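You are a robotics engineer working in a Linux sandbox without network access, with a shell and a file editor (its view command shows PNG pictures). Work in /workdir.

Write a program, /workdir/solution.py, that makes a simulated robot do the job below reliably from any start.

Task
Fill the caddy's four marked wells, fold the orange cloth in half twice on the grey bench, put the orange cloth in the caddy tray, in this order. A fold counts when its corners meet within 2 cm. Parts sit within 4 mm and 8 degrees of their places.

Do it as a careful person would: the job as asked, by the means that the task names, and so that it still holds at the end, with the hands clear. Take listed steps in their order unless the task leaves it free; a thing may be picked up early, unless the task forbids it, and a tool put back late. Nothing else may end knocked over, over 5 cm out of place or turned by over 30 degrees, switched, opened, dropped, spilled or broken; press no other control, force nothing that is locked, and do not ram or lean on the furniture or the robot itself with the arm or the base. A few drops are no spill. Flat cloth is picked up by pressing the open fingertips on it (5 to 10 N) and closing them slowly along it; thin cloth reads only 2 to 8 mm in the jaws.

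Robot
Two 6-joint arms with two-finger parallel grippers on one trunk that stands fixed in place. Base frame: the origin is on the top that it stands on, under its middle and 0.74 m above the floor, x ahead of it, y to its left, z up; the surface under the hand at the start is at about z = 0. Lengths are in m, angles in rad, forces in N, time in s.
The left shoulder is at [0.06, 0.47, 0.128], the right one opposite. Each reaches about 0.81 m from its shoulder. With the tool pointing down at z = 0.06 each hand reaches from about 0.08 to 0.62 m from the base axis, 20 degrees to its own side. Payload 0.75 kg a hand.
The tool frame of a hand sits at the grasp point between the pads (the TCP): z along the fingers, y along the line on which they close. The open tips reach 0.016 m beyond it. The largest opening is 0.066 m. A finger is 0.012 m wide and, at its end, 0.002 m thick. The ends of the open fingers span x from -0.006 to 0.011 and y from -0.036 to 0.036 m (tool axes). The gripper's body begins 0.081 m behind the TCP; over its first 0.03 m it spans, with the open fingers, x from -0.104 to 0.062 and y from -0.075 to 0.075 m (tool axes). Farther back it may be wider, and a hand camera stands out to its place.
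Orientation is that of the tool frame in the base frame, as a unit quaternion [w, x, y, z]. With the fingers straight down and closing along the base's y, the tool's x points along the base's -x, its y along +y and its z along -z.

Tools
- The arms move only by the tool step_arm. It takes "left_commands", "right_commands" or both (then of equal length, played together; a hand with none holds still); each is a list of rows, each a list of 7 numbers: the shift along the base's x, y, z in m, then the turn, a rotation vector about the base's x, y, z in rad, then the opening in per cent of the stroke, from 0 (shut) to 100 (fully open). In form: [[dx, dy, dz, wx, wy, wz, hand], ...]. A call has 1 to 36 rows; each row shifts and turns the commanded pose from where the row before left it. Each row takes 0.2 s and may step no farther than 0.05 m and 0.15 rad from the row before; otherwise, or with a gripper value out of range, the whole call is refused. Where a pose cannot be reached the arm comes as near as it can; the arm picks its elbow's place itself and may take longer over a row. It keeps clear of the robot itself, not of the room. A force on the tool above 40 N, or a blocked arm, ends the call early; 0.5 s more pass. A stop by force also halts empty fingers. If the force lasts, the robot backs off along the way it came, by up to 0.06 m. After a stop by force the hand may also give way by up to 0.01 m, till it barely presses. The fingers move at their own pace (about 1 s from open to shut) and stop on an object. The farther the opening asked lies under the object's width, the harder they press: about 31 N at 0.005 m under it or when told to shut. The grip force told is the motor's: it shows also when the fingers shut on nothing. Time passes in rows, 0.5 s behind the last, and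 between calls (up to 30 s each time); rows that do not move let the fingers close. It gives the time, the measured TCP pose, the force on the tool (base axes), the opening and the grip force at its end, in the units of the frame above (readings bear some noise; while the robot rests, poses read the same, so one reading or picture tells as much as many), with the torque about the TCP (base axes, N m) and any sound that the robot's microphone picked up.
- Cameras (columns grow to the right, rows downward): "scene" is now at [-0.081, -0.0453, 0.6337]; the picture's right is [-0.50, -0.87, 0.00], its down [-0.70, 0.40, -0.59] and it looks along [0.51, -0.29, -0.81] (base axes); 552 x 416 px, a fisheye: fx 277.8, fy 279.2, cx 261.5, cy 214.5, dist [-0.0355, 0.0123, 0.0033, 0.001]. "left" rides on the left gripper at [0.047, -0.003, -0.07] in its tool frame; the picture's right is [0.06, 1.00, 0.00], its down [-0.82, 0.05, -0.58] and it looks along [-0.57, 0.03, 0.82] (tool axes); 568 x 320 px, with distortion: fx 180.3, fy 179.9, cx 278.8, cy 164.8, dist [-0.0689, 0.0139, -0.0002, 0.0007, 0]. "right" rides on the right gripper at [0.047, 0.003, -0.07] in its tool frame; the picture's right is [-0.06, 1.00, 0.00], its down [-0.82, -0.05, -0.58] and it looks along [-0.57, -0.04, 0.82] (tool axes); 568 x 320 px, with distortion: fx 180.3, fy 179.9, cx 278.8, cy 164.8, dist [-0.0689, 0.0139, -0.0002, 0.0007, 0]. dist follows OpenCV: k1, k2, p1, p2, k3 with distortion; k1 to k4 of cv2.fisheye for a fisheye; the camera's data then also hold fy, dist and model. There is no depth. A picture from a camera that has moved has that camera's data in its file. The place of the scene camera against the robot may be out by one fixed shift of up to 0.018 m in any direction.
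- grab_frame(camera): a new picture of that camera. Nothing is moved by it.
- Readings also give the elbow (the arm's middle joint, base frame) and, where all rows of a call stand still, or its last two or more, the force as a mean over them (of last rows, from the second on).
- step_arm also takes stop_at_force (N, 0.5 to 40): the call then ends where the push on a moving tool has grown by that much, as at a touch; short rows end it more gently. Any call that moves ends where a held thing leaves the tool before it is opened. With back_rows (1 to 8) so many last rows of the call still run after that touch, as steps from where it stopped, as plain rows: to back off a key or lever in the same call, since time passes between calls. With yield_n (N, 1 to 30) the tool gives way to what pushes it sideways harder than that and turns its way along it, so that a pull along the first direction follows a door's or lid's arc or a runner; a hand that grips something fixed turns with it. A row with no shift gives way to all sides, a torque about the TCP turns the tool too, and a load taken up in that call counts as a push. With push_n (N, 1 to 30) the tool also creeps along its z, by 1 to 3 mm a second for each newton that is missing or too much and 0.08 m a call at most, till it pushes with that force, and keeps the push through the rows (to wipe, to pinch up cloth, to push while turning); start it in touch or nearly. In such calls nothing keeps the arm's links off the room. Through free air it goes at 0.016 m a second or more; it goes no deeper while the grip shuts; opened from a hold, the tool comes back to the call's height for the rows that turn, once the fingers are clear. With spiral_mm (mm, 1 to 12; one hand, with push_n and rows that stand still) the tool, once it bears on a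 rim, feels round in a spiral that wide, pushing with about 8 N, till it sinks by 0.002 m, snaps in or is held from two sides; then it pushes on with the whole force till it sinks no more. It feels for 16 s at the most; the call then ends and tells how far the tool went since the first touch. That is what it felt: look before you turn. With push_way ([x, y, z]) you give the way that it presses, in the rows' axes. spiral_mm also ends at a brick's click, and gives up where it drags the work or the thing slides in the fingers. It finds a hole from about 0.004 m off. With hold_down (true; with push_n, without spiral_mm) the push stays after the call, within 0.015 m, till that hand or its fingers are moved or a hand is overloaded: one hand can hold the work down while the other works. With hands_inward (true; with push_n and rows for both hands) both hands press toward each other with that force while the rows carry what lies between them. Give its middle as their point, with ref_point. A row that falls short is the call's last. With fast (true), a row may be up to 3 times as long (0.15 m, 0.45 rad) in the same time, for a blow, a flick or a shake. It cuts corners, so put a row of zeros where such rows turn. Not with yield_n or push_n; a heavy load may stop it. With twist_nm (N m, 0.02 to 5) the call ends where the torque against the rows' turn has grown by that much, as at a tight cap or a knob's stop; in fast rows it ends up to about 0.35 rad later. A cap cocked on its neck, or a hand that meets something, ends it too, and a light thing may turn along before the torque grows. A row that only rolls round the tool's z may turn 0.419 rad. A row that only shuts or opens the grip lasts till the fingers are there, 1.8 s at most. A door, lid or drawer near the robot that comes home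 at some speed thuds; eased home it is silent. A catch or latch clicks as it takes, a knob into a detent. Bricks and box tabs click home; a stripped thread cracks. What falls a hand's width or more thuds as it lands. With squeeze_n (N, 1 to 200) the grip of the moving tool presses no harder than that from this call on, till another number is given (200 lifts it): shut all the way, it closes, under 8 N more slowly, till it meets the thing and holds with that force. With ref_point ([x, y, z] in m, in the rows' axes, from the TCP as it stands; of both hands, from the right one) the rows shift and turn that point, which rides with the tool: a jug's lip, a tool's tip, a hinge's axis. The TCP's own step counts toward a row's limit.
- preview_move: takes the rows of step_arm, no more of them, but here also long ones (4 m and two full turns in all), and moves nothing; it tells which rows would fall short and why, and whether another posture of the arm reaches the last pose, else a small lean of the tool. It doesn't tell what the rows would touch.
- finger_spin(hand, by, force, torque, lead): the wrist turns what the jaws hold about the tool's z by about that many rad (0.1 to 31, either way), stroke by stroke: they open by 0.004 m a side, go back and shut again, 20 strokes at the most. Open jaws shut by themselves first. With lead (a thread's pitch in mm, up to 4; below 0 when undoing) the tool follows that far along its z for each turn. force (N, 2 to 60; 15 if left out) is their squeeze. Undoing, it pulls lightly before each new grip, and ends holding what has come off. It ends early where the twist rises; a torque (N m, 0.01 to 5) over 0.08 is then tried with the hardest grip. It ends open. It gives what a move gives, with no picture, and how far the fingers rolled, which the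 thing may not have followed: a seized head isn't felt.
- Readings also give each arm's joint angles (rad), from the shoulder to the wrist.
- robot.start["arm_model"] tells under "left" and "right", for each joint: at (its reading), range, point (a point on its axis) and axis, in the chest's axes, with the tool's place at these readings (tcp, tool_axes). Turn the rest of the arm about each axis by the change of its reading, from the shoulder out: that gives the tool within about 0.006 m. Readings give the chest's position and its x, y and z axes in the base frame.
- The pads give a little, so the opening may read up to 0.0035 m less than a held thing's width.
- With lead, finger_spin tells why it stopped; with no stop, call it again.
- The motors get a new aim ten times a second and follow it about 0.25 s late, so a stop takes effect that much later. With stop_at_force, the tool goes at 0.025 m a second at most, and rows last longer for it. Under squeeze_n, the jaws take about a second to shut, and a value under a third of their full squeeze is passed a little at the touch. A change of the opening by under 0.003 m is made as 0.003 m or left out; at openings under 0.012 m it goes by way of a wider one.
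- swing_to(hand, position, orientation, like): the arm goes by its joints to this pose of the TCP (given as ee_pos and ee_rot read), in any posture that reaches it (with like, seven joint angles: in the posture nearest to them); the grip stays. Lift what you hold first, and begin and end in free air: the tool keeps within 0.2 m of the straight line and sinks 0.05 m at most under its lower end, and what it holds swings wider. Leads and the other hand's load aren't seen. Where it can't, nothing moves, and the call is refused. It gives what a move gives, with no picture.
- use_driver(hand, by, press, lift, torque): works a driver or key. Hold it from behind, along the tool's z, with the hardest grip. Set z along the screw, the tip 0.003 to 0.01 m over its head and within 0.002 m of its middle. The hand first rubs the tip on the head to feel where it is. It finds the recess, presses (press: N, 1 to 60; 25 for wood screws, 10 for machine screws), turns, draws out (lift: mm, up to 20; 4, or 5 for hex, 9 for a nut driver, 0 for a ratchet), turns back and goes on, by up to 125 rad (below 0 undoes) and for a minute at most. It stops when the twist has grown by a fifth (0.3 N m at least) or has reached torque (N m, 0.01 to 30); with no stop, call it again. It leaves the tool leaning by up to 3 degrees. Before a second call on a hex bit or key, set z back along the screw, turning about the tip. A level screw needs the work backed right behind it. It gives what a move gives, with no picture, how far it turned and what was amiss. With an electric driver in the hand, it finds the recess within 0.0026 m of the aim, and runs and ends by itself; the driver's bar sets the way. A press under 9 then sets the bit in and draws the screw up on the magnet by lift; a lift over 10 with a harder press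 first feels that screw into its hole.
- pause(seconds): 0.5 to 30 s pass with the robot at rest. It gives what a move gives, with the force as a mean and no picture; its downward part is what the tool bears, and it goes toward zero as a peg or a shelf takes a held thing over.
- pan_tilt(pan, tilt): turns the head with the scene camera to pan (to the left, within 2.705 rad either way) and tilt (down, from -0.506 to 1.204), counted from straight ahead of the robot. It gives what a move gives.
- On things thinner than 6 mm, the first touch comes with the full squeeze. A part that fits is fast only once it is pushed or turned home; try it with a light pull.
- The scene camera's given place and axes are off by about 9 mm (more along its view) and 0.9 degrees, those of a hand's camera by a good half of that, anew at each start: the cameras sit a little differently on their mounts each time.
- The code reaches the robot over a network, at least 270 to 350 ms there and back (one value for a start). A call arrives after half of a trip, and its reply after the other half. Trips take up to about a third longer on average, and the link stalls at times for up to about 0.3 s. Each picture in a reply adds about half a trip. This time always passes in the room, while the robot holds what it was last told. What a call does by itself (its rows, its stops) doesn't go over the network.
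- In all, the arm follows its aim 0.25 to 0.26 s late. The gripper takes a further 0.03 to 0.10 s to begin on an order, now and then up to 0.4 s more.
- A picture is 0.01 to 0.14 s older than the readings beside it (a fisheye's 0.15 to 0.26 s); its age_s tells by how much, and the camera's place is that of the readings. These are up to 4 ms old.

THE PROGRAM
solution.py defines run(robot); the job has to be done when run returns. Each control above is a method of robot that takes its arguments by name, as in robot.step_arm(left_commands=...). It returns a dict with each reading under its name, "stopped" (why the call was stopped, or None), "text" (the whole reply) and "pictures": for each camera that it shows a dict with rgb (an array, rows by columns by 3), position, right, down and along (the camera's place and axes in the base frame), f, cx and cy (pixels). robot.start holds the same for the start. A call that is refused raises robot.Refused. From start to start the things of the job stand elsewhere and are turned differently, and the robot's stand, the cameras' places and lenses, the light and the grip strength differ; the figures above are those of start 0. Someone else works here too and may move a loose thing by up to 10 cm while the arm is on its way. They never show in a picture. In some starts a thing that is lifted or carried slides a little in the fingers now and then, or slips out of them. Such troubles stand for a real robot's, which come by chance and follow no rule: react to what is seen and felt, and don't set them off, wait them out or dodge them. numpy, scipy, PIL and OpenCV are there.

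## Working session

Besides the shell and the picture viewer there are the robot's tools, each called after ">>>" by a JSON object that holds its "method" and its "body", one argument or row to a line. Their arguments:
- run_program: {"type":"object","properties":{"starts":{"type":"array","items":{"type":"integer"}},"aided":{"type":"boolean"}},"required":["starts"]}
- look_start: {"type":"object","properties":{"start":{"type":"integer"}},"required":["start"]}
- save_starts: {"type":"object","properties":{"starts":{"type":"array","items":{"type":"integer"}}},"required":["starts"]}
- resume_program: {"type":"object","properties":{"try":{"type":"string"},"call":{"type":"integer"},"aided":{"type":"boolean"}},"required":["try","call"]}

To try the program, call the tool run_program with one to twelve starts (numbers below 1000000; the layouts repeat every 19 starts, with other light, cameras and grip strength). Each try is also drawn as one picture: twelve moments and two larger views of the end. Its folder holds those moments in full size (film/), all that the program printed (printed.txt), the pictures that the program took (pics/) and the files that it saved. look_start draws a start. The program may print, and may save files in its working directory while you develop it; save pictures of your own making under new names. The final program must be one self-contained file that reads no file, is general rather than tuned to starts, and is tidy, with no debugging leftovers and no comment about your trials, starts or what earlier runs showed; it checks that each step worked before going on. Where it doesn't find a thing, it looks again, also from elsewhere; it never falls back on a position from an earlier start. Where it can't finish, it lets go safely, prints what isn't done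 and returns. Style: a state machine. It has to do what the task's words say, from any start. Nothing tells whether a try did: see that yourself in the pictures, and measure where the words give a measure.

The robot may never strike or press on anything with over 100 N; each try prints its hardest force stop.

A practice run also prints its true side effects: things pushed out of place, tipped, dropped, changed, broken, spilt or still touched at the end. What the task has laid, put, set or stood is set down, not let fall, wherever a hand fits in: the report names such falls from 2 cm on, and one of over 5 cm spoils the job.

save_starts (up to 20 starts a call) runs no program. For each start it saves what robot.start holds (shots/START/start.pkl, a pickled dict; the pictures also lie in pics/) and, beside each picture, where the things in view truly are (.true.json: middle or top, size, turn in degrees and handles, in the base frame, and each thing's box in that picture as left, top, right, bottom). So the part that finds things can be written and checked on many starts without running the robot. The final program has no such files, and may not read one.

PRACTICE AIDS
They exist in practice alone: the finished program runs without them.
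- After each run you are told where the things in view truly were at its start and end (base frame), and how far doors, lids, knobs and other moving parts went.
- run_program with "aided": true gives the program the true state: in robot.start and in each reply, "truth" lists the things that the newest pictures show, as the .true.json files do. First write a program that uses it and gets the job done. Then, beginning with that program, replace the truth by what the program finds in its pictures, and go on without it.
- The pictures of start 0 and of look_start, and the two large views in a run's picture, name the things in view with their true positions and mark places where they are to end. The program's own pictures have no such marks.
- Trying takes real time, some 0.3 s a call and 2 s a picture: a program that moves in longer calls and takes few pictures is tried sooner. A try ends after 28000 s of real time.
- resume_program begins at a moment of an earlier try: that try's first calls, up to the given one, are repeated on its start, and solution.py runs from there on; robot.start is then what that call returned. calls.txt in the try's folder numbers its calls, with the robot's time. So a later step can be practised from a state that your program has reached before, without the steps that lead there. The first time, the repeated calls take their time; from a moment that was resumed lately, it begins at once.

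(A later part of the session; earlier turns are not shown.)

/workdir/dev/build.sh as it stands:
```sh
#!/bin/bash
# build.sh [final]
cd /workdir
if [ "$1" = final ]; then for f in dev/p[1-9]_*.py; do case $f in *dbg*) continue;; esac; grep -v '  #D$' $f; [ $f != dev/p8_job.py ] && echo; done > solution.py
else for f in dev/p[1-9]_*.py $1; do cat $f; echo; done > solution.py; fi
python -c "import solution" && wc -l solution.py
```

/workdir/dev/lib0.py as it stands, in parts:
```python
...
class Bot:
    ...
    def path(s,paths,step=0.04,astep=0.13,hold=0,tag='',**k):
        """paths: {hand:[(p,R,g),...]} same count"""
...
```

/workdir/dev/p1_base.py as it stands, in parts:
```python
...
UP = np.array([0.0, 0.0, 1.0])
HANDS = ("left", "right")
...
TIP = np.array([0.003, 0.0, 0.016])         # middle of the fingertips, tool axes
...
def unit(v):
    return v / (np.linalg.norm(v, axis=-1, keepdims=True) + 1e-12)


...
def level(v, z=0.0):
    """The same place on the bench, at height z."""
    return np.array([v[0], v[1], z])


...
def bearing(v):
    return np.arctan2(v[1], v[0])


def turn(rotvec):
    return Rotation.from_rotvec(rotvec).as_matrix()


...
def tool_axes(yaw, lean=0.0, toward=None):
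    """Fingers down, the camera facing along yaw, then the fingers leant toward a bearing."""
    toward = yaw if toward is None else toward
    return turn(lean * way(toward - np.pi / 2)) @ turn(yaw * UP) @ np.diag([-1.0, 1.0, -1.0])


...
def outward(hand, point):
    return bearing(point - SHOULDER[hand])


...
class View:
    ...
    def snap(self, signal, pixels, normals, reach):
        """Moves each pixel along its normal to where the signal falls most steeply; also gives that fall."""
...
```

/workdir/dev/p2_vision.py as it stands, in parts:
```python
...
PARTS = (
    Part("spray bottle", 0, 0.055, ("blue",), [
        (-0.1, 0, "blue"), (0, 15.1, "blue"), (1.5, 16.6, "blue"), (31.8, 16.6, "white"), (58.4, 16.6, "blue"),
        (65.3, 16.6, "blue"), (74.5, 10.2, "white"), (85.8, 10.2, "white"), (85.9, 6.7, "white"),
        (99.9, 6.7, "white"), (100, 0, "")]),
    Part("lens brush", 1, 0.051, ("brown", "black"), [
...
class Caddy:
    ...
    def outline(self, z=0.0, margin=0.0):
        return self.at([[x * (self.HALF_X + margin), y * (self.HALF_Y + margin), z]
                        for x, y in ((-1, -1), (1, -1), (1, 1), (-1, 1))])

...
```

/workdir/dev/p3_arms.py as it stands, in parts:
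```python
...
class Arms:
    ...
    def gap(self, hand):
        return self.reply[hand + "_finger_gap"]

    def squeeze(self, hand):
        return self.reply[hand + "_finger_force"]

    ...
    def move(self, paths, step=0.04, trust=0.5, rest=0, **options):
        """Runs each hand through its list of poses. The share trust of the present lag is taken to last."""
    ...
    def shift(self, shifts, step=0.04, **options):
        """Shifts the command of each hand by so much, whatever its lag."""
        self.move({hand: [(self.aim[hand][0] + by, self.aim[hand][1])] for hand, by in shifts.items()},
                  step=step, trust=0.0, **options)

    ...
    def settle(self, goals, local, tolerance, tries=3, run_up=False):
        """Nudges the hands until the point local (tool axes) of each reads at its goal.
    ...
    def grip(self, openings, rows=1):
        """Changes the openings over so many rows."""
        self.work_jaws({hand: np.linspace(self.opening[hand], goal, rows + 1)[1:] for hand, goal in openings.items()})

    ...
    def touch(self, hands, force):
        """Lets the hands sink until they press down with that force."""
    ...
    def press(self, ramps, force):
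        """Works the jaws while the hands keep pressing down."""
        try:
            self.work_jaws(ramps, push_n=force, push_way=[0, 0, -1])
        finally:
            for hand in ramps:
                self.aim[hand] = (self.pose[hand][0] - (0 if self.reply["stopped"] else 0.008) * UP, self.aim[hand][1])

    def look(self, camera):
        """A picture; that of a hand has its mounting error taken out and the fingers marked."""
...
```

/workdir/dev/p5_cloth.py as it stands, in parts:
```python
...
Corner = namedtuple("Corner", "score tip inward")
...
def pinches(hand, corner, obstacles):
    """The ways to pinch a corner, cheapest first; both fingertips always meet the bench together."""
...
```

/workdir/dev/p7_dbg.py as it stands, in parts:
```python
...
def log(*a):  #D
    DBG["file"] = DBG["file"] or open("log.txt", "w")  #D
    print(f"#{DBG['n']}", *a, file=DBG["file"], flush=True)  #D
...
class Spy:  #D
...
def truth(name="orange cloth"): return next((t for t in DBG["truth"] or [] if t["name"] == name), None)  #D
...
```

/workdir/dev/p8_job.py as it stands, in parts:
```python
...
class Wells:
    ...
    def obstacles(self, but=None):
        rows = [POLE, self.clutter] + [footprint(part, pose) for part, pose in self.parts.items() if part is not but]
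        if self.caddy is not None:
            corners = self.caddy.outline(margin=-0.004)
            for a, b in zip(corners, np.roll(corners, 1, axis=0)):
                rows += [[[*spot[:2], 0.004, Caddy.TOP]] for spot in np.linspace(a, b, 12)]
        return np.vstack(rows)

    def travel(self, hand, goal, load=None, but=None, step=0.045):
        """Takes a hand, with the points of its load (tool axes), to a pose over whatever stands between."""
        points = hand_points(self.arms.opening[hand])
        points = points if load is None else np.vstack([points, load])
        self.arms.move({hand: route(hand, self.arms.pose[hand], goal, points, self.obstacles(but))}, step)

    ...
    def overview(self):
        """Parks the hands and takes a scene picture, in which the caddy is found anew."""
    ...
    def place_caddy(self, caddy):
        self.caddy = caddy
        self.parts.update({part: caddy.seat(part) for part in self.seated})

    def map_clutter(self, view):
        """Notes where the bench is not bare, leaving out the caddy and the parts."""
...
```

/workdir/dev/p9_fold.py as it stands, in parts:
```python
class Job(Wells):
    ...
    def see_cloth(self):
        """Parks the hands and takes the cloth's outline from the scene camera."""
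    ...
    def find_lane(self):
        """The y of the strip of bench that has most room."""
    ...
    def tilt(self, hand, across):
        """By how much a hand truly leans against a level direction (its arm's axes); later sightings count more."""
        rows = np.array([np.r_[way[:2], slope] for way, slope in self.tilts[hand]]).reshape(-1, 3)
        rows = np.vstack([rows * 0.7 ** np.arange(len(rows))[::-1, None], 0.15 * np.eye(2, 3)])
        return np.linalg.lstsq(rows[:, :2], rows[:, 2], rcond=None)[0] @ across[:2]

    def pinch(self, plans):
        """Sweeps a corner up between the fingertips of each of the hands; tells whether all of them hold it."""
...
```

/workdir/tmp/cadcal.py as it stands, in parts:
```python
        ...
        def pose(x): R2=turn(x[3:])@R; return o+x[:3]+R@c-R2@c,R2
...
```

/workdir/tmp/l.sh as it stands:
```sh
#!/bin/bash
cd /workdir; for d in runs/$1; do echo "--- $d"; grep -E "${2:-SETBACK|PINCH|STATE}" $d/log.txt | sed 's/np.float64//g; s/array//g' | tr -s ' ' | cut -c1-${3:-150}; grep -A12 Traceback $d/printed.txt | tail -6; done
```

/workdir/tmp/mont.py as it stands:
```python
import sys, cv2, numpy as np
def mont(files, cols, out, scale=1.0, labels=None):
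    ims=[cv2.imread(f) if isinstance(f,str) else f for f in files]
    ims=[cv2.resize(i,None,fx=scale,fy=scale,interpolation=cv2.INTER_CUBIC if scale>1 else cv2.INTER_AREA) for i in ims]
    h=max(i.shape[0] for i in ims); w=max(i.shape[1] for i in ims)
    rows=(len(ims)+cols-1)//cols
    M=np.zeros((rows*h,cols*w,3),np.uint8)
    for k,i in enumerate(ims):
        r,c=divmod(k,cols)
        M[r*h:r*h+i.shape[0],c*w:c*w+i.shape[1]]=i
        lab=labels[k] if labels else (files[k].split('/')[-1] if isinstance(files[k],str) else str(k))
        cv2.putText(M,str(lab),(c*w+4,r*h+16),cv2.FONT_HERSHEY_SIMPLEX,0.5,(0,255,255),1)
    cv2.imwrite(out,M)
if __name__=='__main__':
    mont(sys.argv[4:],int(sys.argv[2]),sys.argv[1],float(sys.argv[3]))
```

View /workdir/tmp/a.png

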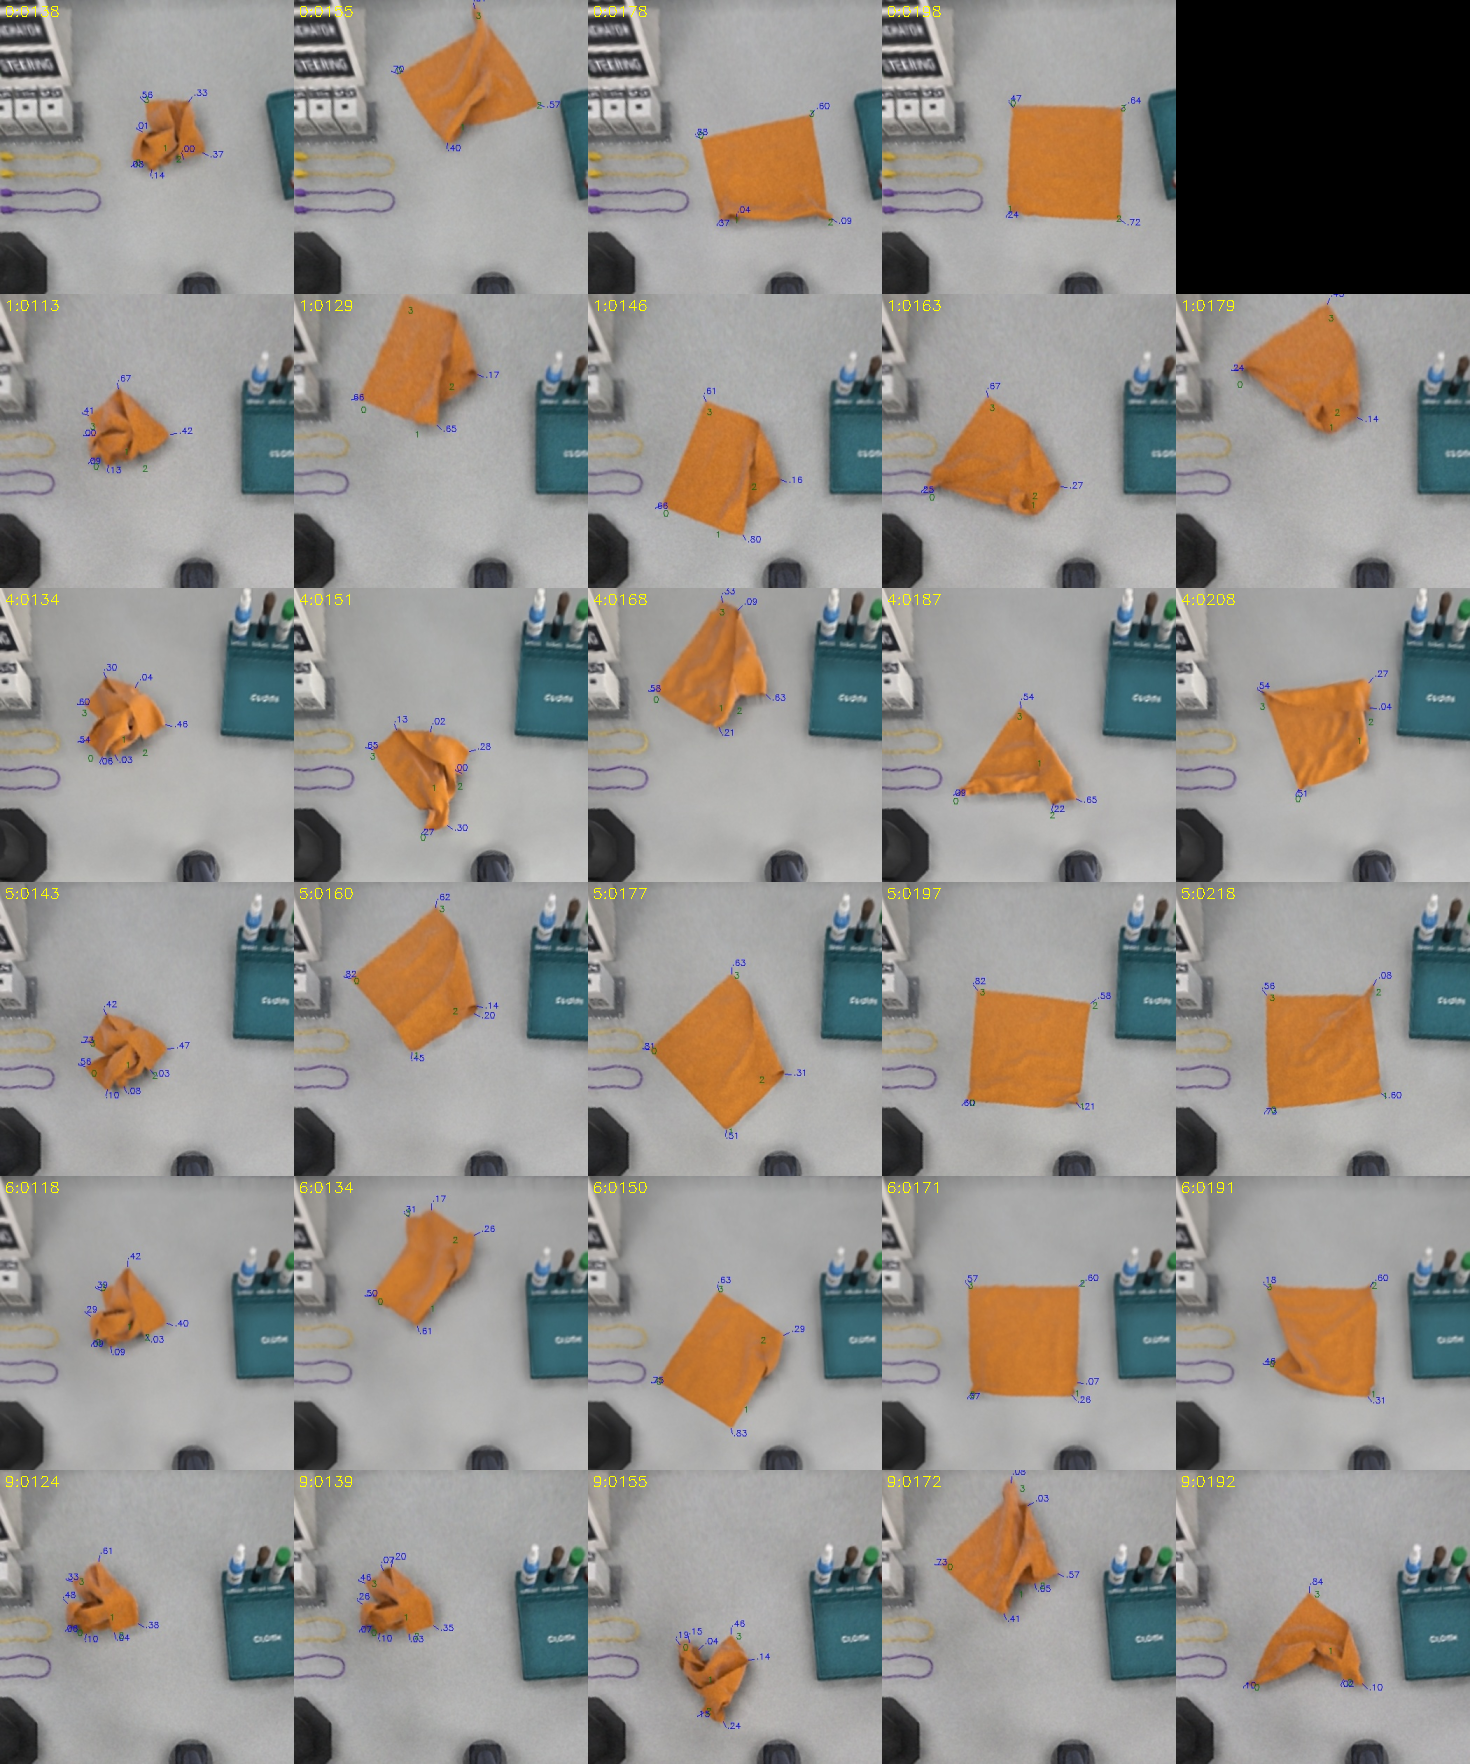

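```bash
cd /workdir; python - <<'E'
import sys,glob,cv2,numpy as np
sys.path.insert(0,'tmp')
from mont import mont
fs=[];lb=[]
for s in (10,11,16):
    f=sorted(glob.glob(f'runs/019_start{s}/s0*.jpg'))[:5]
    fs+=f+[np.zeros((420,420,3),np.uint8)]*(5-len(f)); lb+=[f'{s}:{x[-8:-4]}' for x in f]+['']*(5-len(f))
f=sorted(glob.glob(f'runs/019_start*/v0*.jpg'))
fs+=[cv2.imread(x)[:416,60:480] for x in f]; lb+=[x.split('start')[1] for x in f]
mont(fs,5,'tmp/a.png',0.7,lb)
E
tmp/l.sh '019_start[056]' 'PINCH|HANG|TRUTH|DRAG|AREA|spread cost' 170 | grep -v TRUTH
```

```text
--- runs/019_start0
#138 AREA 0.27
#138 spread cost 12.0
#138 DRAG 1 [0.4693 0.1235 0. ] [0.64 0.03 0. ]
#149 PINCH left 0.0025 11.9 0.7
#155 AREA 0.74
#155 spread cost 7.461462746316038
#170 PINCH left 0.0025 3.9 0.2
#170 PINCH right 0.0025 4.8 0.1
#172 HANG 1.0 [(0.0025, 4.5), (0.0025, 4.9)]
#178 AREA 0.83
#178 spread cost 3.8941650557255416
#190 PINCH left 0.0025 13.6 0.6
#190 PINCH right 0.0025 7.8 0.7
#192 HANG -1.0 [(0.0025, 13.0), (0.0025, 7.4)]
#198 AREA 0.98
--- runs/019_start5
#143 AREA 0.29
#143 spread cost 12.0
#143 DRAG 0 [0.3287 0.2642 0. ] [0.64 0.12 0. ]
#160 AREA 0.81
#160 spread cost 12.0
#160 DRAG 0 [0.3018 0.1907 0. ] [0.13 0.12 0. ]
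#177 AREA 0.89
#177 spread cost 6.203453930338352
#189 PINCH left 0.002 33.1 0.7
#189 PINCH right 0.0023 32.9 1.9
#191 HANG 1.0 [(0.002, 32.9), (0.002, 32.6)]
#197 AREA 0.97
#197 spread cost 4.201449317364443
#210 PINCH left 0.0009 33.0 0.5
#210 PINCH right 0.0023 33.3 0.6
#212 HANG -1.0 [(0.0009, 33.7), (0.002, 33.6)]
#218 AREA 0.93
--- runs/019_start6
#118 AREA 0.27
#118 spread cost 12.0
#118 DRAG 0 [0.4976 0.1679 0. ] [0.64 0.125 0. ]
#134 AREA 0.51
#134 spread cost 12.0
#134 DRAG 0 [0.3531 0.1771 0. ] [0.13 0.125 0. ]
#150 AREA 0.75
#150 spread cost 5.590156159293408
#163 PINCH left 0.0023 33.0 0.1
#163 PINCH right 0.0038 6.1 1.0
#165 HANG 1.0 [(0.0023, 33.3), (0.0016, 33.2)]
#171 AREA 0.93
#171 spread cost 6.738066153395116
#183 PINCH left 0.0013 32.7 0.5
#183 PINCH right 0.0023 32.8 2.0
#185 HANG -1.0 [(0.0013, 32.8), (0.0023, 32.8)]
#191 AREA 0.78
```

View /workdir/tmp/a.png

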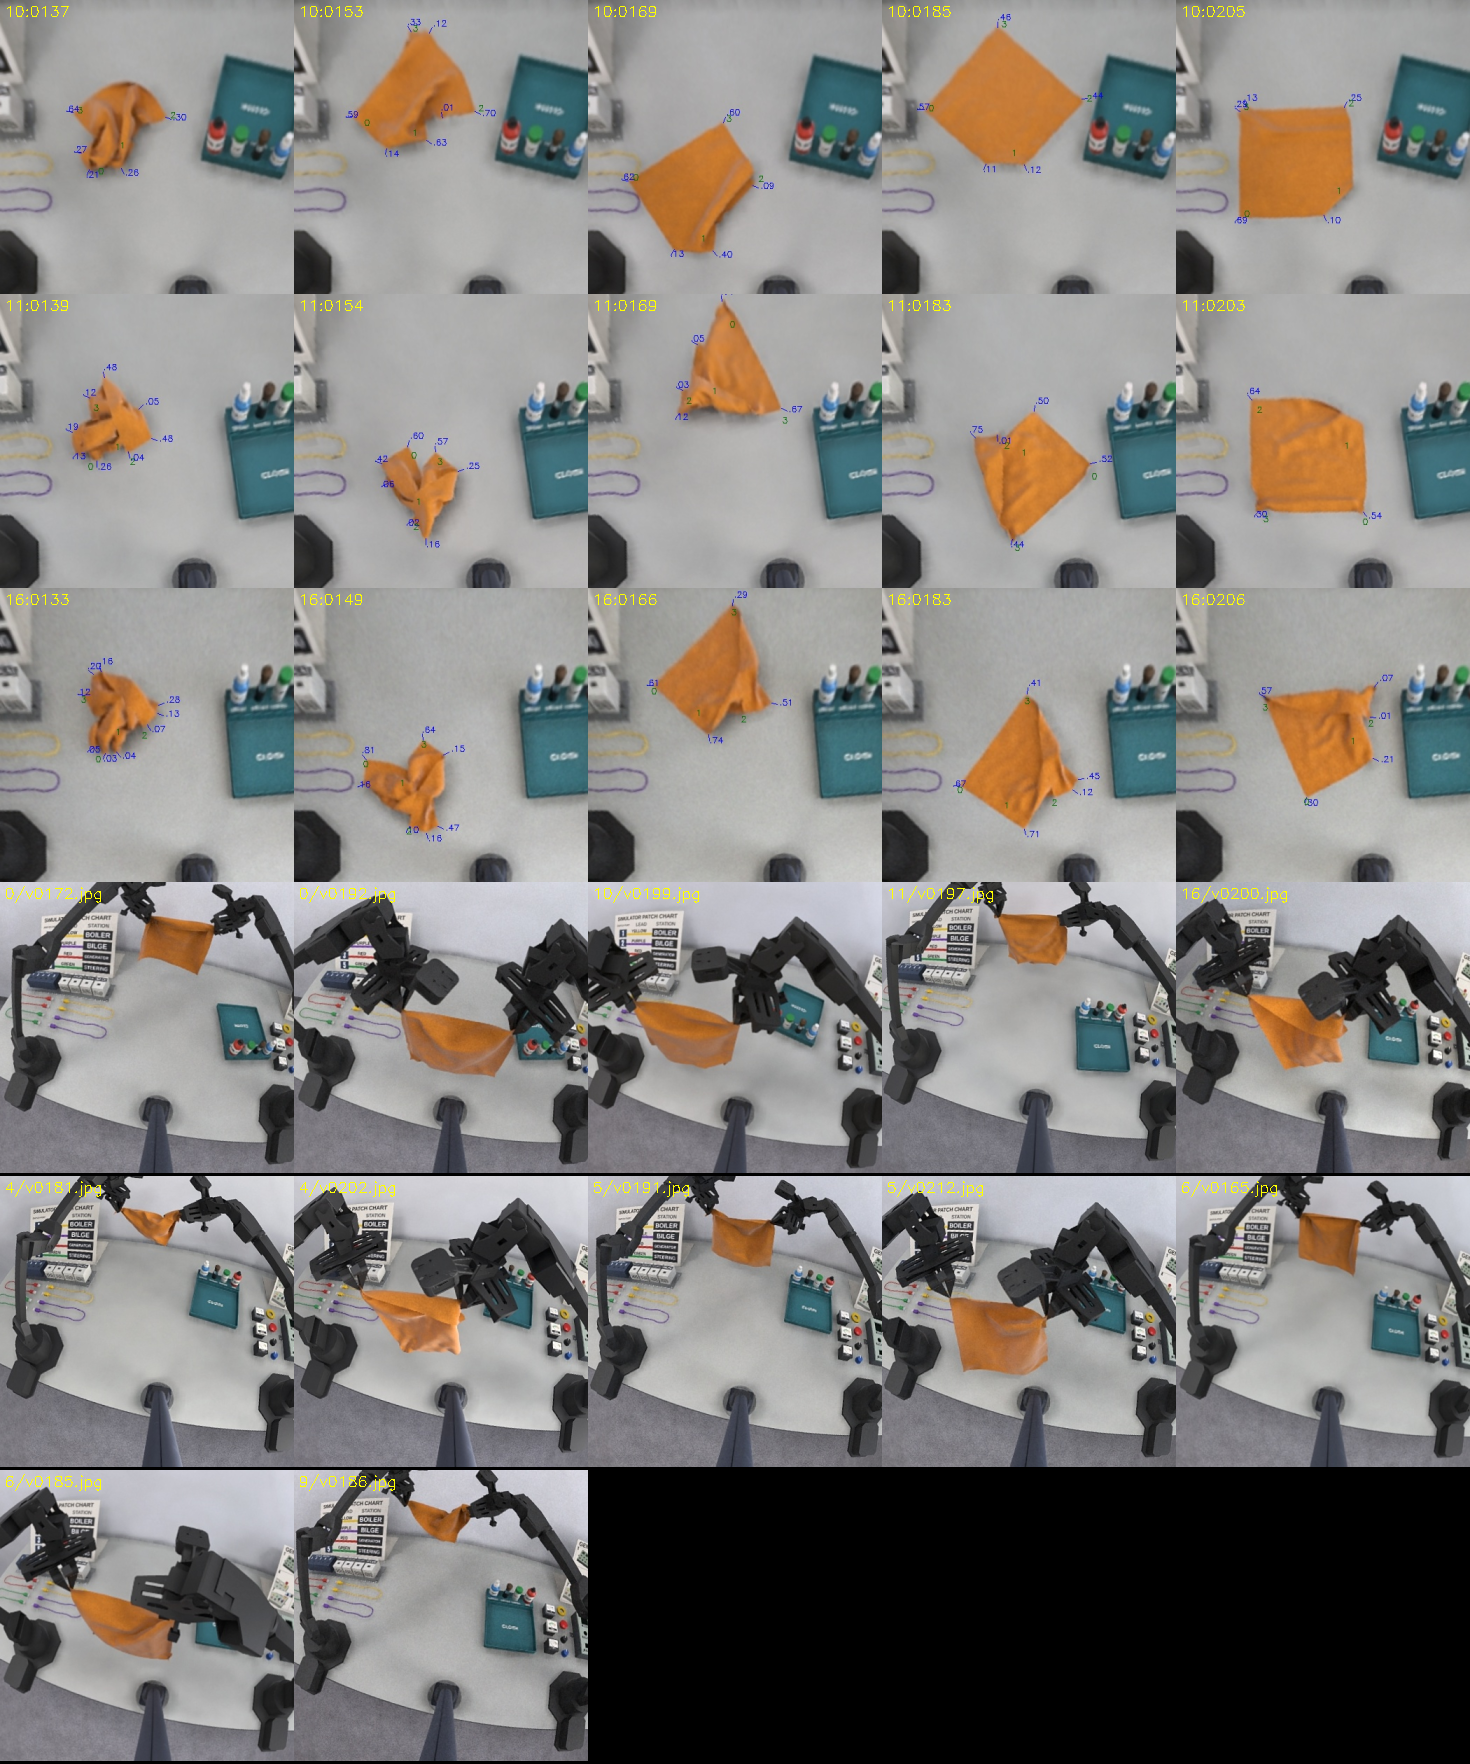

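```bash
cd /workdir; python - <<'E'
import sys,glob,cv2,numpy as np
sys.path.insert(0,'tmp')
from mont import mont
a=cv2.imread('runs/019_start10/v0199.jpg')[130:300,110:290]
b=cv2.imread('runs/019_start11/v0197.jpg')[10:150,180:320]
c=cv2.imread('runs/019_start10/s0205.jpg')[130:330,70:270]
d=cv2.imread('runs/019_start11/s0203.jpg')[130:330,80:280]
mont([cv2.resize(x,(400,400),interpolation=cv2.INTER_CUBIC) for x in (a,b,c,d)],4,'tmp/a.png',1.0)
E
grep TRUTH runs/019_start10/log.txt | cut -c1-140; grep TRUTH runs/019_start11/log.txt | cut -c1-140 | tail -6; ls runs/019_start10/film runs/019_start10/pics | tail -30
```

```text
#137 TRUTH 0.36 [0.3   0.232 0.005 0.365 0.179 0.001 0.439 0.056 0.004 0.45  0.285 0.001]
#139 TRUTH 0.36 [0.3   0.232 0.005 0.365 0.179 0.001 0.439 0.056 0.004 0.45  0.285 0.001]
#141 TRUTH 0.36 [0.3   0.232 0.005 0.365 0.179 0.001 0.439 0.056 0.004 0.45  0.285 0.001]
#153 TRUTH 0.6 [0.42  0.301 0.001 0.395 0.182 0.001 0.455 0.021 0.001 0.651 0.182 0.001]
#155 TRUTH 0.6 [0.42  0.301 0.001 0.395 0.182 0.001 0.455 0.021 0.001 0.651 0.182 0.001]
#157 TRUTH 0.6 [0.42  0.301 0.001 0.395 0.182 0.001 0.455 0.021 0.001 0.651 0.182 0.001]
#169 TRUTH 0.73 [0.285 0.363 0.001 0.136 0.196 0.001 0.282 0.056 0.001 0.429 0.134 0.001]
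#171 TRUTH 0.73 [0.285 0.363 0.001 0.136 0.196 0.001 0.282 0.056 0.001 0.429 0.134 0.001]
#173 TRUTH 0.73 [0.285 0.363 0.001 0.136 0.196 0.001 0.282 0.056 0.001 0.429 0.134 0.001]
#185 TRUTH 0.96 [ 0.456  0.36   0.001  0.345  0.155  0.001  0.48  -0.028  0.001  0.662  0.181  0.001]
#187 TRUTH 0.96 [ 0.456  0.36   0.001  0.345  0.155  0.001  0.48  -0.028  0.001  0.662  0.181  0.001]
#188 TRUTH 0.96 [ 0.456  0.36   0.001  0.345  0.155  0.001  0.48  -0.028  0.001  0.662  0.181  0.001]
#190 TRUTH 0.96 [ 0.456  0.36   0.001  0.345  0.155  0.001  0.48  -0.028  0.001  0.662  0.181  0.001]
#191 TRUTH 0.96 [ 0.456  0.36   0.001  0.345  0.155  0.001  0.48  -0.028  0.001  0.662  0.181  0.001]
#205 TRUTH 0.92 [0.195 0.306 0.001 0.252 0.079 0.001 0.468 0.05  0.001 0.459 0.309 0.001]
#183 TRUTH 0.61 [ 0.273 -0.04   0.017  0.332  0.132  0.003  0.348  0.175  0.01   0.097  0.148  0.009]
#185 TRUTH 0.61 [ 0.273 -0.04   0.017  0.332  0.132  0.003  0.348  0.175  0.01   0.097  0.148  0.009]
#186 TRUTH 0.61 [ 0.273 -0.04   0.017  0.332  0.132  0.003  0.348  0.175  0.01   0.097  0.148  0.009]
#188 TRUTH 0.61 [ 0.273 -0.04   0.017  0.332  0.132  0.003  0.348  0.175  0.01   0.097  0.148  0.009]
#189 TRUTH 0.61 [ 0.273 -0.04   0.017  0.332  0.132  0.003  0.348  0.175  0.01   0.097  0.148  0.009]
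#203 TRUTH 0.88 [0.161 0.016 0.009 0.349 0.06  0.001 0.436 0.276 0.001 0.168 0.26  0.02 ]
170_left.json
170_left.png
172_left.json
172_left.png
186_scene.json
186_scene.png
188_left.json
188_left.png
190_left.json
190_left.png
204_scene.json
204_scene.png
206_left.json
206_left.png
208_left.json
208_left.png
221_scene.json
221_scene.png
223_left.json
223_left.png
224_right.json
224_right.png
226_left.json
226_left.png
227_right.json
227_right.png
236_scene.json
236_scene.png
242_scene.json
242_scene.png
```

View /workdir/tmp/a.png

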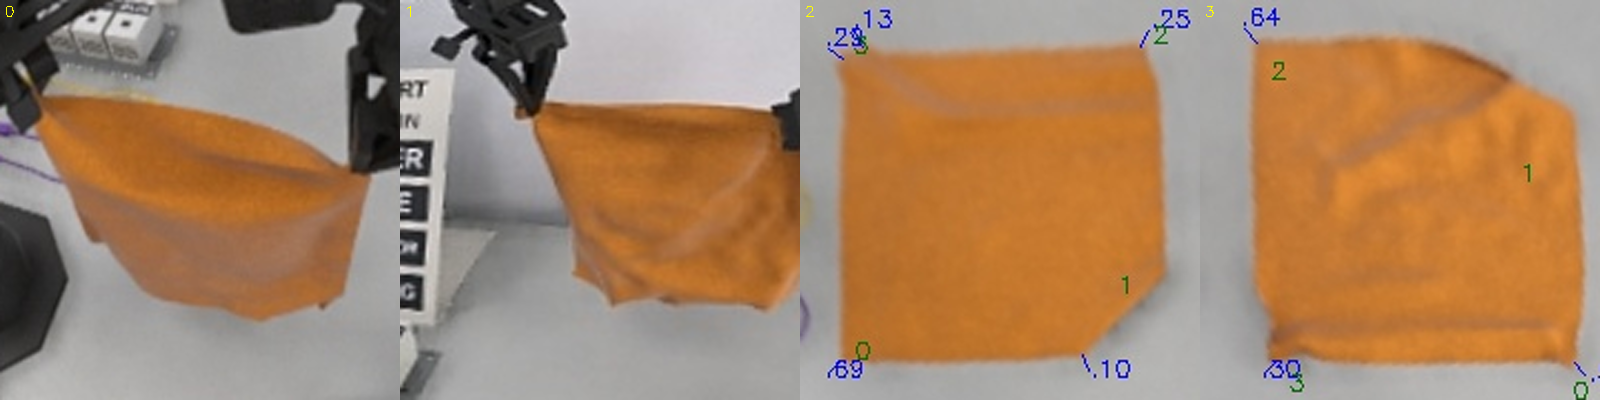

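```bash
cd /workdir; python - <<'E'
import pickle,glob,numpy as np
np.set_printoptions(precision=3,suppress=True,linewidth=200)
def load(run):
    f=open(run+'/data.pkl','rb'); out=[]
    while True:
        try: out.append(pickle.load(f))
        except EOFError: return out
for s in (0,5,6,10,11):
    D=load(f'runs/019_start{s}')
    for v in sorted(glob.glob(f'runs/019_start{s}/v0*.jpg')):
        n=int(v[-8:-4])
        for d in D:
            if n-1<=d['n']<=n+6:
                t=[t for t in d['r'].get('truth') or [] if t['name']=='orange cloth']
                if d['name']=='grab_frame' and t: print(s,d['n'],d['name'],t[0]['lies_open'],np.array(t[0]['own_corners']).tolist())
                if d['n']==n-1: print('   hands',d['r']['left_ee_pos'],d['r']['right_ee_pos'])
print(t)
print([ (d['n'],d['name'],len(d['r'].get('truth') or [])) for d in D[-12:]])
E
```

```text
   hands [0.5127, 0.1445, 0.3174] [0.5156, -0.0856, 0.3202]
0 172 grab_frame 0.15 [[0.504, 0.179, 0.132], [0.519, 0.126, 0.3], [0.499, -0.102, 0.315], [0.536, -0.066, 0.088]]
0 178 grab_frame 0.84 [[0.388, 0.204, 0.003], [0.181, 0.115, 0.007], [0.176, -0.114, 0.011], [0.441, -0.069, 0.001]]
   hands [0.1333, 0.1439, 0.3152] [0.1342, -0.0807, 0.3179]
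0 192 grab_frame 0.16 [[0.137, 0.155, 0.306], [0.12, 0.151, 0.075], [0.124, -0.11, 0.067], [0.144, -0.095, 0.305]]
0 198 grab_frame 0.98 [[0.468, 0.158, 0.002], [0.208, 0.166, 0.016], [0.183, -0.101, 0.002], [0.455, -0.112, 0.001]]
   hands [0.5141, 0.2353, 0.3133] [0.51, 0.0038, 0.3157]
5 191 grab_frame 0.18 [[0.508, 0.247, 0.291], [0.513, 0.007, 0.291], [0.546, -0.01, 0.07], [0.575, 0.256, 0.081]]
5 197 grab_frame 0.96 [[0.179, 0.259, 0.005], [0.17, -0.011, 0.004], [0.418, -0.042, 0.001], [0.451, 0.234, 0.001]]
   hands [0.1343, 0.2345, 0.3219] [0.1313, 0.0051, 0.3208]
5 212 grab_frame 0.26 [[0.029, 0.229, 0.059], [0.129, -0.006, 0.075], [0.141, -0.004, 0.315], [0.127, 0.232, 0.307]]
5 218 grab_frame 0.92 [[0.161, 0.241, 0.004], [0.196, -0.034, 0.005], [0.451, -0.017, 0.021], [0.437, 0.244, 0.001]]
   hands [0.5122, 0.2385, 0.3112] [0.5088, 0.0134, 0.3167]
6 165 grab_frame 0.13 [[0.501, 0.252, 0.298], [0.521, 0.005, 0.294], [0.508, 0.01, 0.049], [0.554, 0.263, 0.066]]
6 171 grab_frame 0.97 [[0.183, 0.258, 0.003], [0.188, 0.0, 0.018], [0.457, -0.011, 0.001], [0.452, 0.264, 0.001]]
   hands [0.135, 0.2377, 0.322] [0.1294, 0.0089, 0.3208]
6 185 grab_frame 0.19 [[0.142, 0.236, 0.059], [0.104, -0.024, 0.085], [0.141, 0.013, 0.3], [0.13, 0.236, 0.325]]
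6 191 grab_frame 0.81 [[0.259, 0.244, 0.002], [0.186, -0.004, 0.018], [0.452, -0.007, 0.004], [0.448, 0.251, 0.005]]
   hands [0.1326, 0.287, 0.3245] [0.1343, 0.0519, 0.311]
10 199 grab_frame 0.16 [[0.125, 0.317, 0.074], [0.127, 0.072, 0.062], [0.145, 0.049, 0.273], [0.146, 0.294, 0.295]]
10 205 grab_frame 0.92 [[0.195, 0.306, 0.001], [0.252, 0.079, 0.001], [0.468, 0.05, 0.001], [0.459, 0.309, 0.001]]
   hands [0.5079, 0.2521, 0.3106] [0.5138, 0.0264, 0.3098]
11 197 grab_frame 0.14 [[0.501, 0.021, 0.302], [0.571, 0.008, 0.09], [0.564, 0.245, 0.066], [0.494, 0.261, 0.309]]
11 203 grab_frame 0.88 [[0.161, 0.016, 0.009], [0.349, 0.06, 0.001], [0.436, 0.276, 0.001], [0.168, 0.26, 0.02]]
[{'name': 'orange cloth', 'centre': [0.297, 0.144, 0.004], 'corners': [[0.167, 0.263, 0.007], [0.161, 0.016, 0.009], [0.377, 0.017, 0.001], [0.436, 0.276, 0.001]], 'top_z': 0.022, 'own_corners': [[0.161, 0.016, 0.009], [0.349, 0.06, 0.001], [0.436, 0.276, 0.001], [0.168, 0.26, 0.02]], 'lies_open': 0.88}]
[(192, 'step_arm', 16), (193, 'step_arm', 16), (194, 'step_arm', 16), (195, 'step_arm', 16), (196, 'step_arm', 11), (197, 'grab_frame', 11), (198, 'step_arm', 16), (199, 'step_arm', 16), (200, 'step_arm', 16), (201, 'step_arm', 16), (202, 'pan_tilt', 16), (203, 'grab_frame', 16)]
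```

```bash
cd /workdir; cat > dev/x_fold.py <<'E'
def T(tag):
    t = truth()
    if t: log("T", tag, t["lies_open"], t["top_z"], " ".join(str(np.round(1000 * np.array(c)).astype(int)) for c in t["own_corners"]))

class X(Job):
    def survey(self):
        view = self.overview()
        self.seated = set(PARTS); self.place_caddy(self.caddy); self.map_clutter(view)
        self.outline = self.see_cloth()
        gaps = np.linalg.norm(self.clutter[:, None, :2] - self.outline.points[:, :2], axis=2).min(1)
        self.clutter = self.clutter[(gaps > 0.035) & (np.linalg.norm(self.clutter[:, :2] - self.outline.middle[:2], axis=1) > 0.12)]
        self.lane = self.find_lane()
        return self.experiment

    def square(self):
        box = cv2.boxPoints(cv2.minAreaRect(np.float32(self.outline.points[:, :2]) * 1000)) / 1000
        box = np.c_[box, np.zeros(4)]
        near = sorted(box, key=lambda p: p[0])[:2]
        return [Corner(1, p, unit(box.mean(0) - p)) for p in sorted(near, key=lambda p: -p[1])]

    def experiment(self):
        arms = self.arms
        plans = {hand: pinches(hand, c, self.obstacles())[0] for hand, c in zip(HANDS, self.square())}
        if not self.pinch(plans): return None
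        T("pinched")
        def station(x, z, spin=0.0, half=0.119):
            return {hand: (np.array([x, self.lane + side * half, z]), tool_axes(-side * (np.pi / 4 + spin))) for hand, side in zip(HANDS, (1, -1))}
        def go(stations, step=0.025, **k):
            arms.move({hand: [s[hand] for s in stations] for hand in HANDS}, step, **k)
        def shot(tag, hands=False):
            snap(arms.look("scene"), "v"); T(tag)
            log("  hands", [arms.pose[h][0] for h in HANDS], [(arms.gap(h), arms.squeeze(h)) for h in HANDS])
            if hands:
                for h in HANDS: snap(arms.look(h), "w")
        go([station(0.25, 0.15), station(0.25, 0.32)], rest=15); shot("hang45")
        go([station(0.25, 0.32, np.pi / 4)], rest=15); shot("hang90")
        go([station(0.25, 0.32, np.pi / 4, 0.126)], rest=10); shot("hang90 taut")
        go([station(0.25, 0.32, np.pi / 2)], rest=15); shot("hang135")
        go([station(0.12, 0.32, 1.1)], 0.02, rest=10); shot("hang near")
        go([station(0.12, 0.27, 1.1), station(0.25, 0.22, 1.1)], 0.02); shot("brush")
        go([station(0.42, 0.08, 1.1), station(0.5, 0.04, 1.1)], 0.02); shot("laid", True)
        xf = 0.5 - 0.12
        go([station(xf + 0.07, 0.1, 0.8), station(xf, 0.14, 0.4)], 0.015); shot("top")
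        go([station(xf - 0.05, 0.11, 0.1), station(xf - 0.085, 0.07, 0)], 0.015); shot("short", True)
        t = np.array(truth()["own_corners"]); low = sorted(sorted(t, key=lambda p: p[2])[:2], key=lambda p: -p[1]); high = sorted(sorted(t, key=lambda p: p[2])[2:], key=lambda p: -p[1])
        arms.shift({hand: level(a - b, 0.026 - arms.aim[hand][0][2]) for hand, a, b in zip(HANDS, low, high)}, 0.01); shot("down", True)
        arms.grip({hand: 0.03 for hand in HANDS}, 3); shot("open", True)
        arms.shift({hand: 0.08 * UP for hand in HANDS}, 0.02); shot("up", True)
        self.outline = self.see_cloth(); T("fold1")
        box = np.c_[cv2.boxPoints(cv2.minAreaRect(np.float32(self.outline.points[:, :2]) * 1000)) / 1000, np.zeros(4)]
        t = np.array(truth()["corners"]) * [1, 1, 0]; t = t[np.argsort(t[:, 1])]
        log("box", box, t)
        right, left = t[:2].mean(0), t[2:].mean(0); along = unit(right - left); hand = "left"
        axes = tool_axes(bearing(along) + np.pi / 2)
        axes = turn(np.cross(self.tilt(hand, axes[:, 1] @ turn(outward(hand, left) * UP)) * axes[:, 1], UP)) @ axes
        spot = left + 0.008 * along - axes @ TIP
        arms.opening[hand] = 0.05
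        self.travel(hand, (spot + 0.05 * UP, axes)); snap(arms.look(hand), "w")
        arms.move({hand: [(spot + 0.009 * UP, axes)]}, 0.01, 1.0)
        arms.settle({hand: spot + 0.009 * UP}, np.zeros(3), np.array([0.003, 0.003, 0.006]))
        arms.touch([hand], 7); snap(arms.look(hand), "w"); T("touch")
        arms.press({hand: (*np.linspace(0.05, 0.012, 8)[1:], 0.0)}, 7); snap(arms.look(hand), "w"); T("closed")
        arms.shift({hand: 0.04 * UP + 0.02 * along}, 0.015); shot("lift2"); snap(arms.look(hand), "w")
        mid = (left + right) / 2
        arms.move({hand: [(mid - 0.06 * along + 0.11 * UP, axes), (mid + 0.14 * UP, axes)]}, 0.015); shot("top2"); snap(arms.look(hand), "w")
        arms.move({hand: [(mid + 0.05 * along + 0.11 * UP, axes), (mid + 0.085 * along + 0.07 * UP, axes)]}, 0.015); shot("short2"); snap(arms.look(hand), "w")
        arms.move({hand: [(mid + 0.11 * along + 0.03 * UP, axes)]}, 0.01); shot("down2"); snap(arms.look(hand), "w")
        arms.grip({hand: 0.035}, 3); arms.shift({hand: 0.08 * UP}, 0.02); shot("up2"); snap(arms.look(hand), "w")
        self.see_cloth(); T("fold2")

def run(robot):
    X(Spy(robot)).run()
E
dev/build.sh dev/x_fold.py; tail -3 runs/019_start0/calls.txt; grep -n "" runs/019_start6/calls.txt | sed -n 168,174p | cut -c1-100
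```

```text
1658 solution.py
196 377.7 s step_arm
197 379.0 s pan_tilt
198 379.3 s grab_frame
168:168 317.1 s step_arm
169:169 321.3 s step_arm
170:170 322.7 s pan_tilt
171:171 323.0 s grab_frame
172:172 327.2 s step_arm
173:173 327.6 s grab_frame
174:174 328.1 s grab_frame
```

>>> {"method": "resume_program", "body": {
  "try": "019_start0",
  "call": 198,
  "aided": true
}}

```text
start 0: the program ran to its end; ended at 667 s after 171 calls; force stops 3, the hardest at 40 N; side effects: none; picture: runs/020_start0/film.png
truly, at the start (base frame, m): teal caddy middle [0.366, -0.29, 0.014], turned 100.0 degrees; small spray bottle middle [0.309, -0.127, 0.05], turned 103.0 degrees; lens brush middle [0.147, -0.05, 0.048], turned -56.0 degrees; swab tube middle [0.412, -0.039, 0.04], turned 85.0 degrees; air duster can middle [0.234, -0.057, 0.05], turned -129.0 degrees; orange cloth middle [0.376, 0.066, 0.02], its own corners [[0.321, 0.141, 0.009], [0.358, 0.075, 0.003], [0.33, 0.041, 0.01], [0.476, 0.121, 0.001]], 26% lying open; grey bench top [0.341, -0.125, 0.0], turned -90.0 degrees; caddy tray top [0.393, -0.285, 0.004], turned 100.0 degrees; grey panel meter middle [0.406, -0.46, 0.021], turned -90.0 degrees; white panel meter middle [0.326, -0.46, 0.021], turned -90.0 degrees; black panel meter middle [0.246, -0.46, 0.021], turned -90.0 degrees; red mushroom head middle [0.364, -0.538, 0.013], turned -90.0 degrees; black pointer knob middle [0.298, -0.538, 0.01], turned -90.0 degrees; yellow stop collar middle [0.441, -0.543, 0.005], turned -90.0 degrees; blue pointer knob middle [0.237, -0.538, 0.01], turned -90.0 degrees; yellow patch lead middle [0.326, 0.334, 0.003]
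truly, at the end (base frame, m): teal caddy middle [0.367, -0.29, 0.014], turned 100.0 degrees; small spray bottle middle [0.283, -0.379, 0.054], turned 115.0 degrees; lens brush middle [0.273, -0.332, 0.052], turned -58.0 degrees; swab tube middle [0.266, -0.287, 0.044], turned 43.0 degrees; air duster can middle [0.258, -0.234, 0.054], turned 166.0 degrees; orange cloth middle [0.325, 0.096, 0.014], its own corners [[0.293, 0.155, 0.015], [0.33, 0.18, 0.044], [0.273, -0.01, 0.001], [0.237, 0.04, 0.006]], 29% lying open; grey bench top [0.341, -0.125, 0.0], turned -90.0 degrees; caddy tray top [0.394, -0.285, 0.004], turned 100.0 degrees; yellow patch lead middle [0.326, 0.334, 0.003]; purple patch lead middle [0.238, 0.334, 0.003]; yellow network plug middle [0.305, 0.469, 0.007], turned 0.0 degrees; purple network plug middle [0.259, 0.469, 0.007], turned 0.0 degrees; yellow network plug middle [0.347, 0.469, 0.007], turned 0.0 degrees; purple network plug middle [0.217, 0.469, 0.007], turned 0.0 degrees; red network plug middle [0.305, 0.551, 0.007], turned -180.0 degrees; green network plug middle [0.259, 0.551, 0.007], turned 180.0 degrees
```

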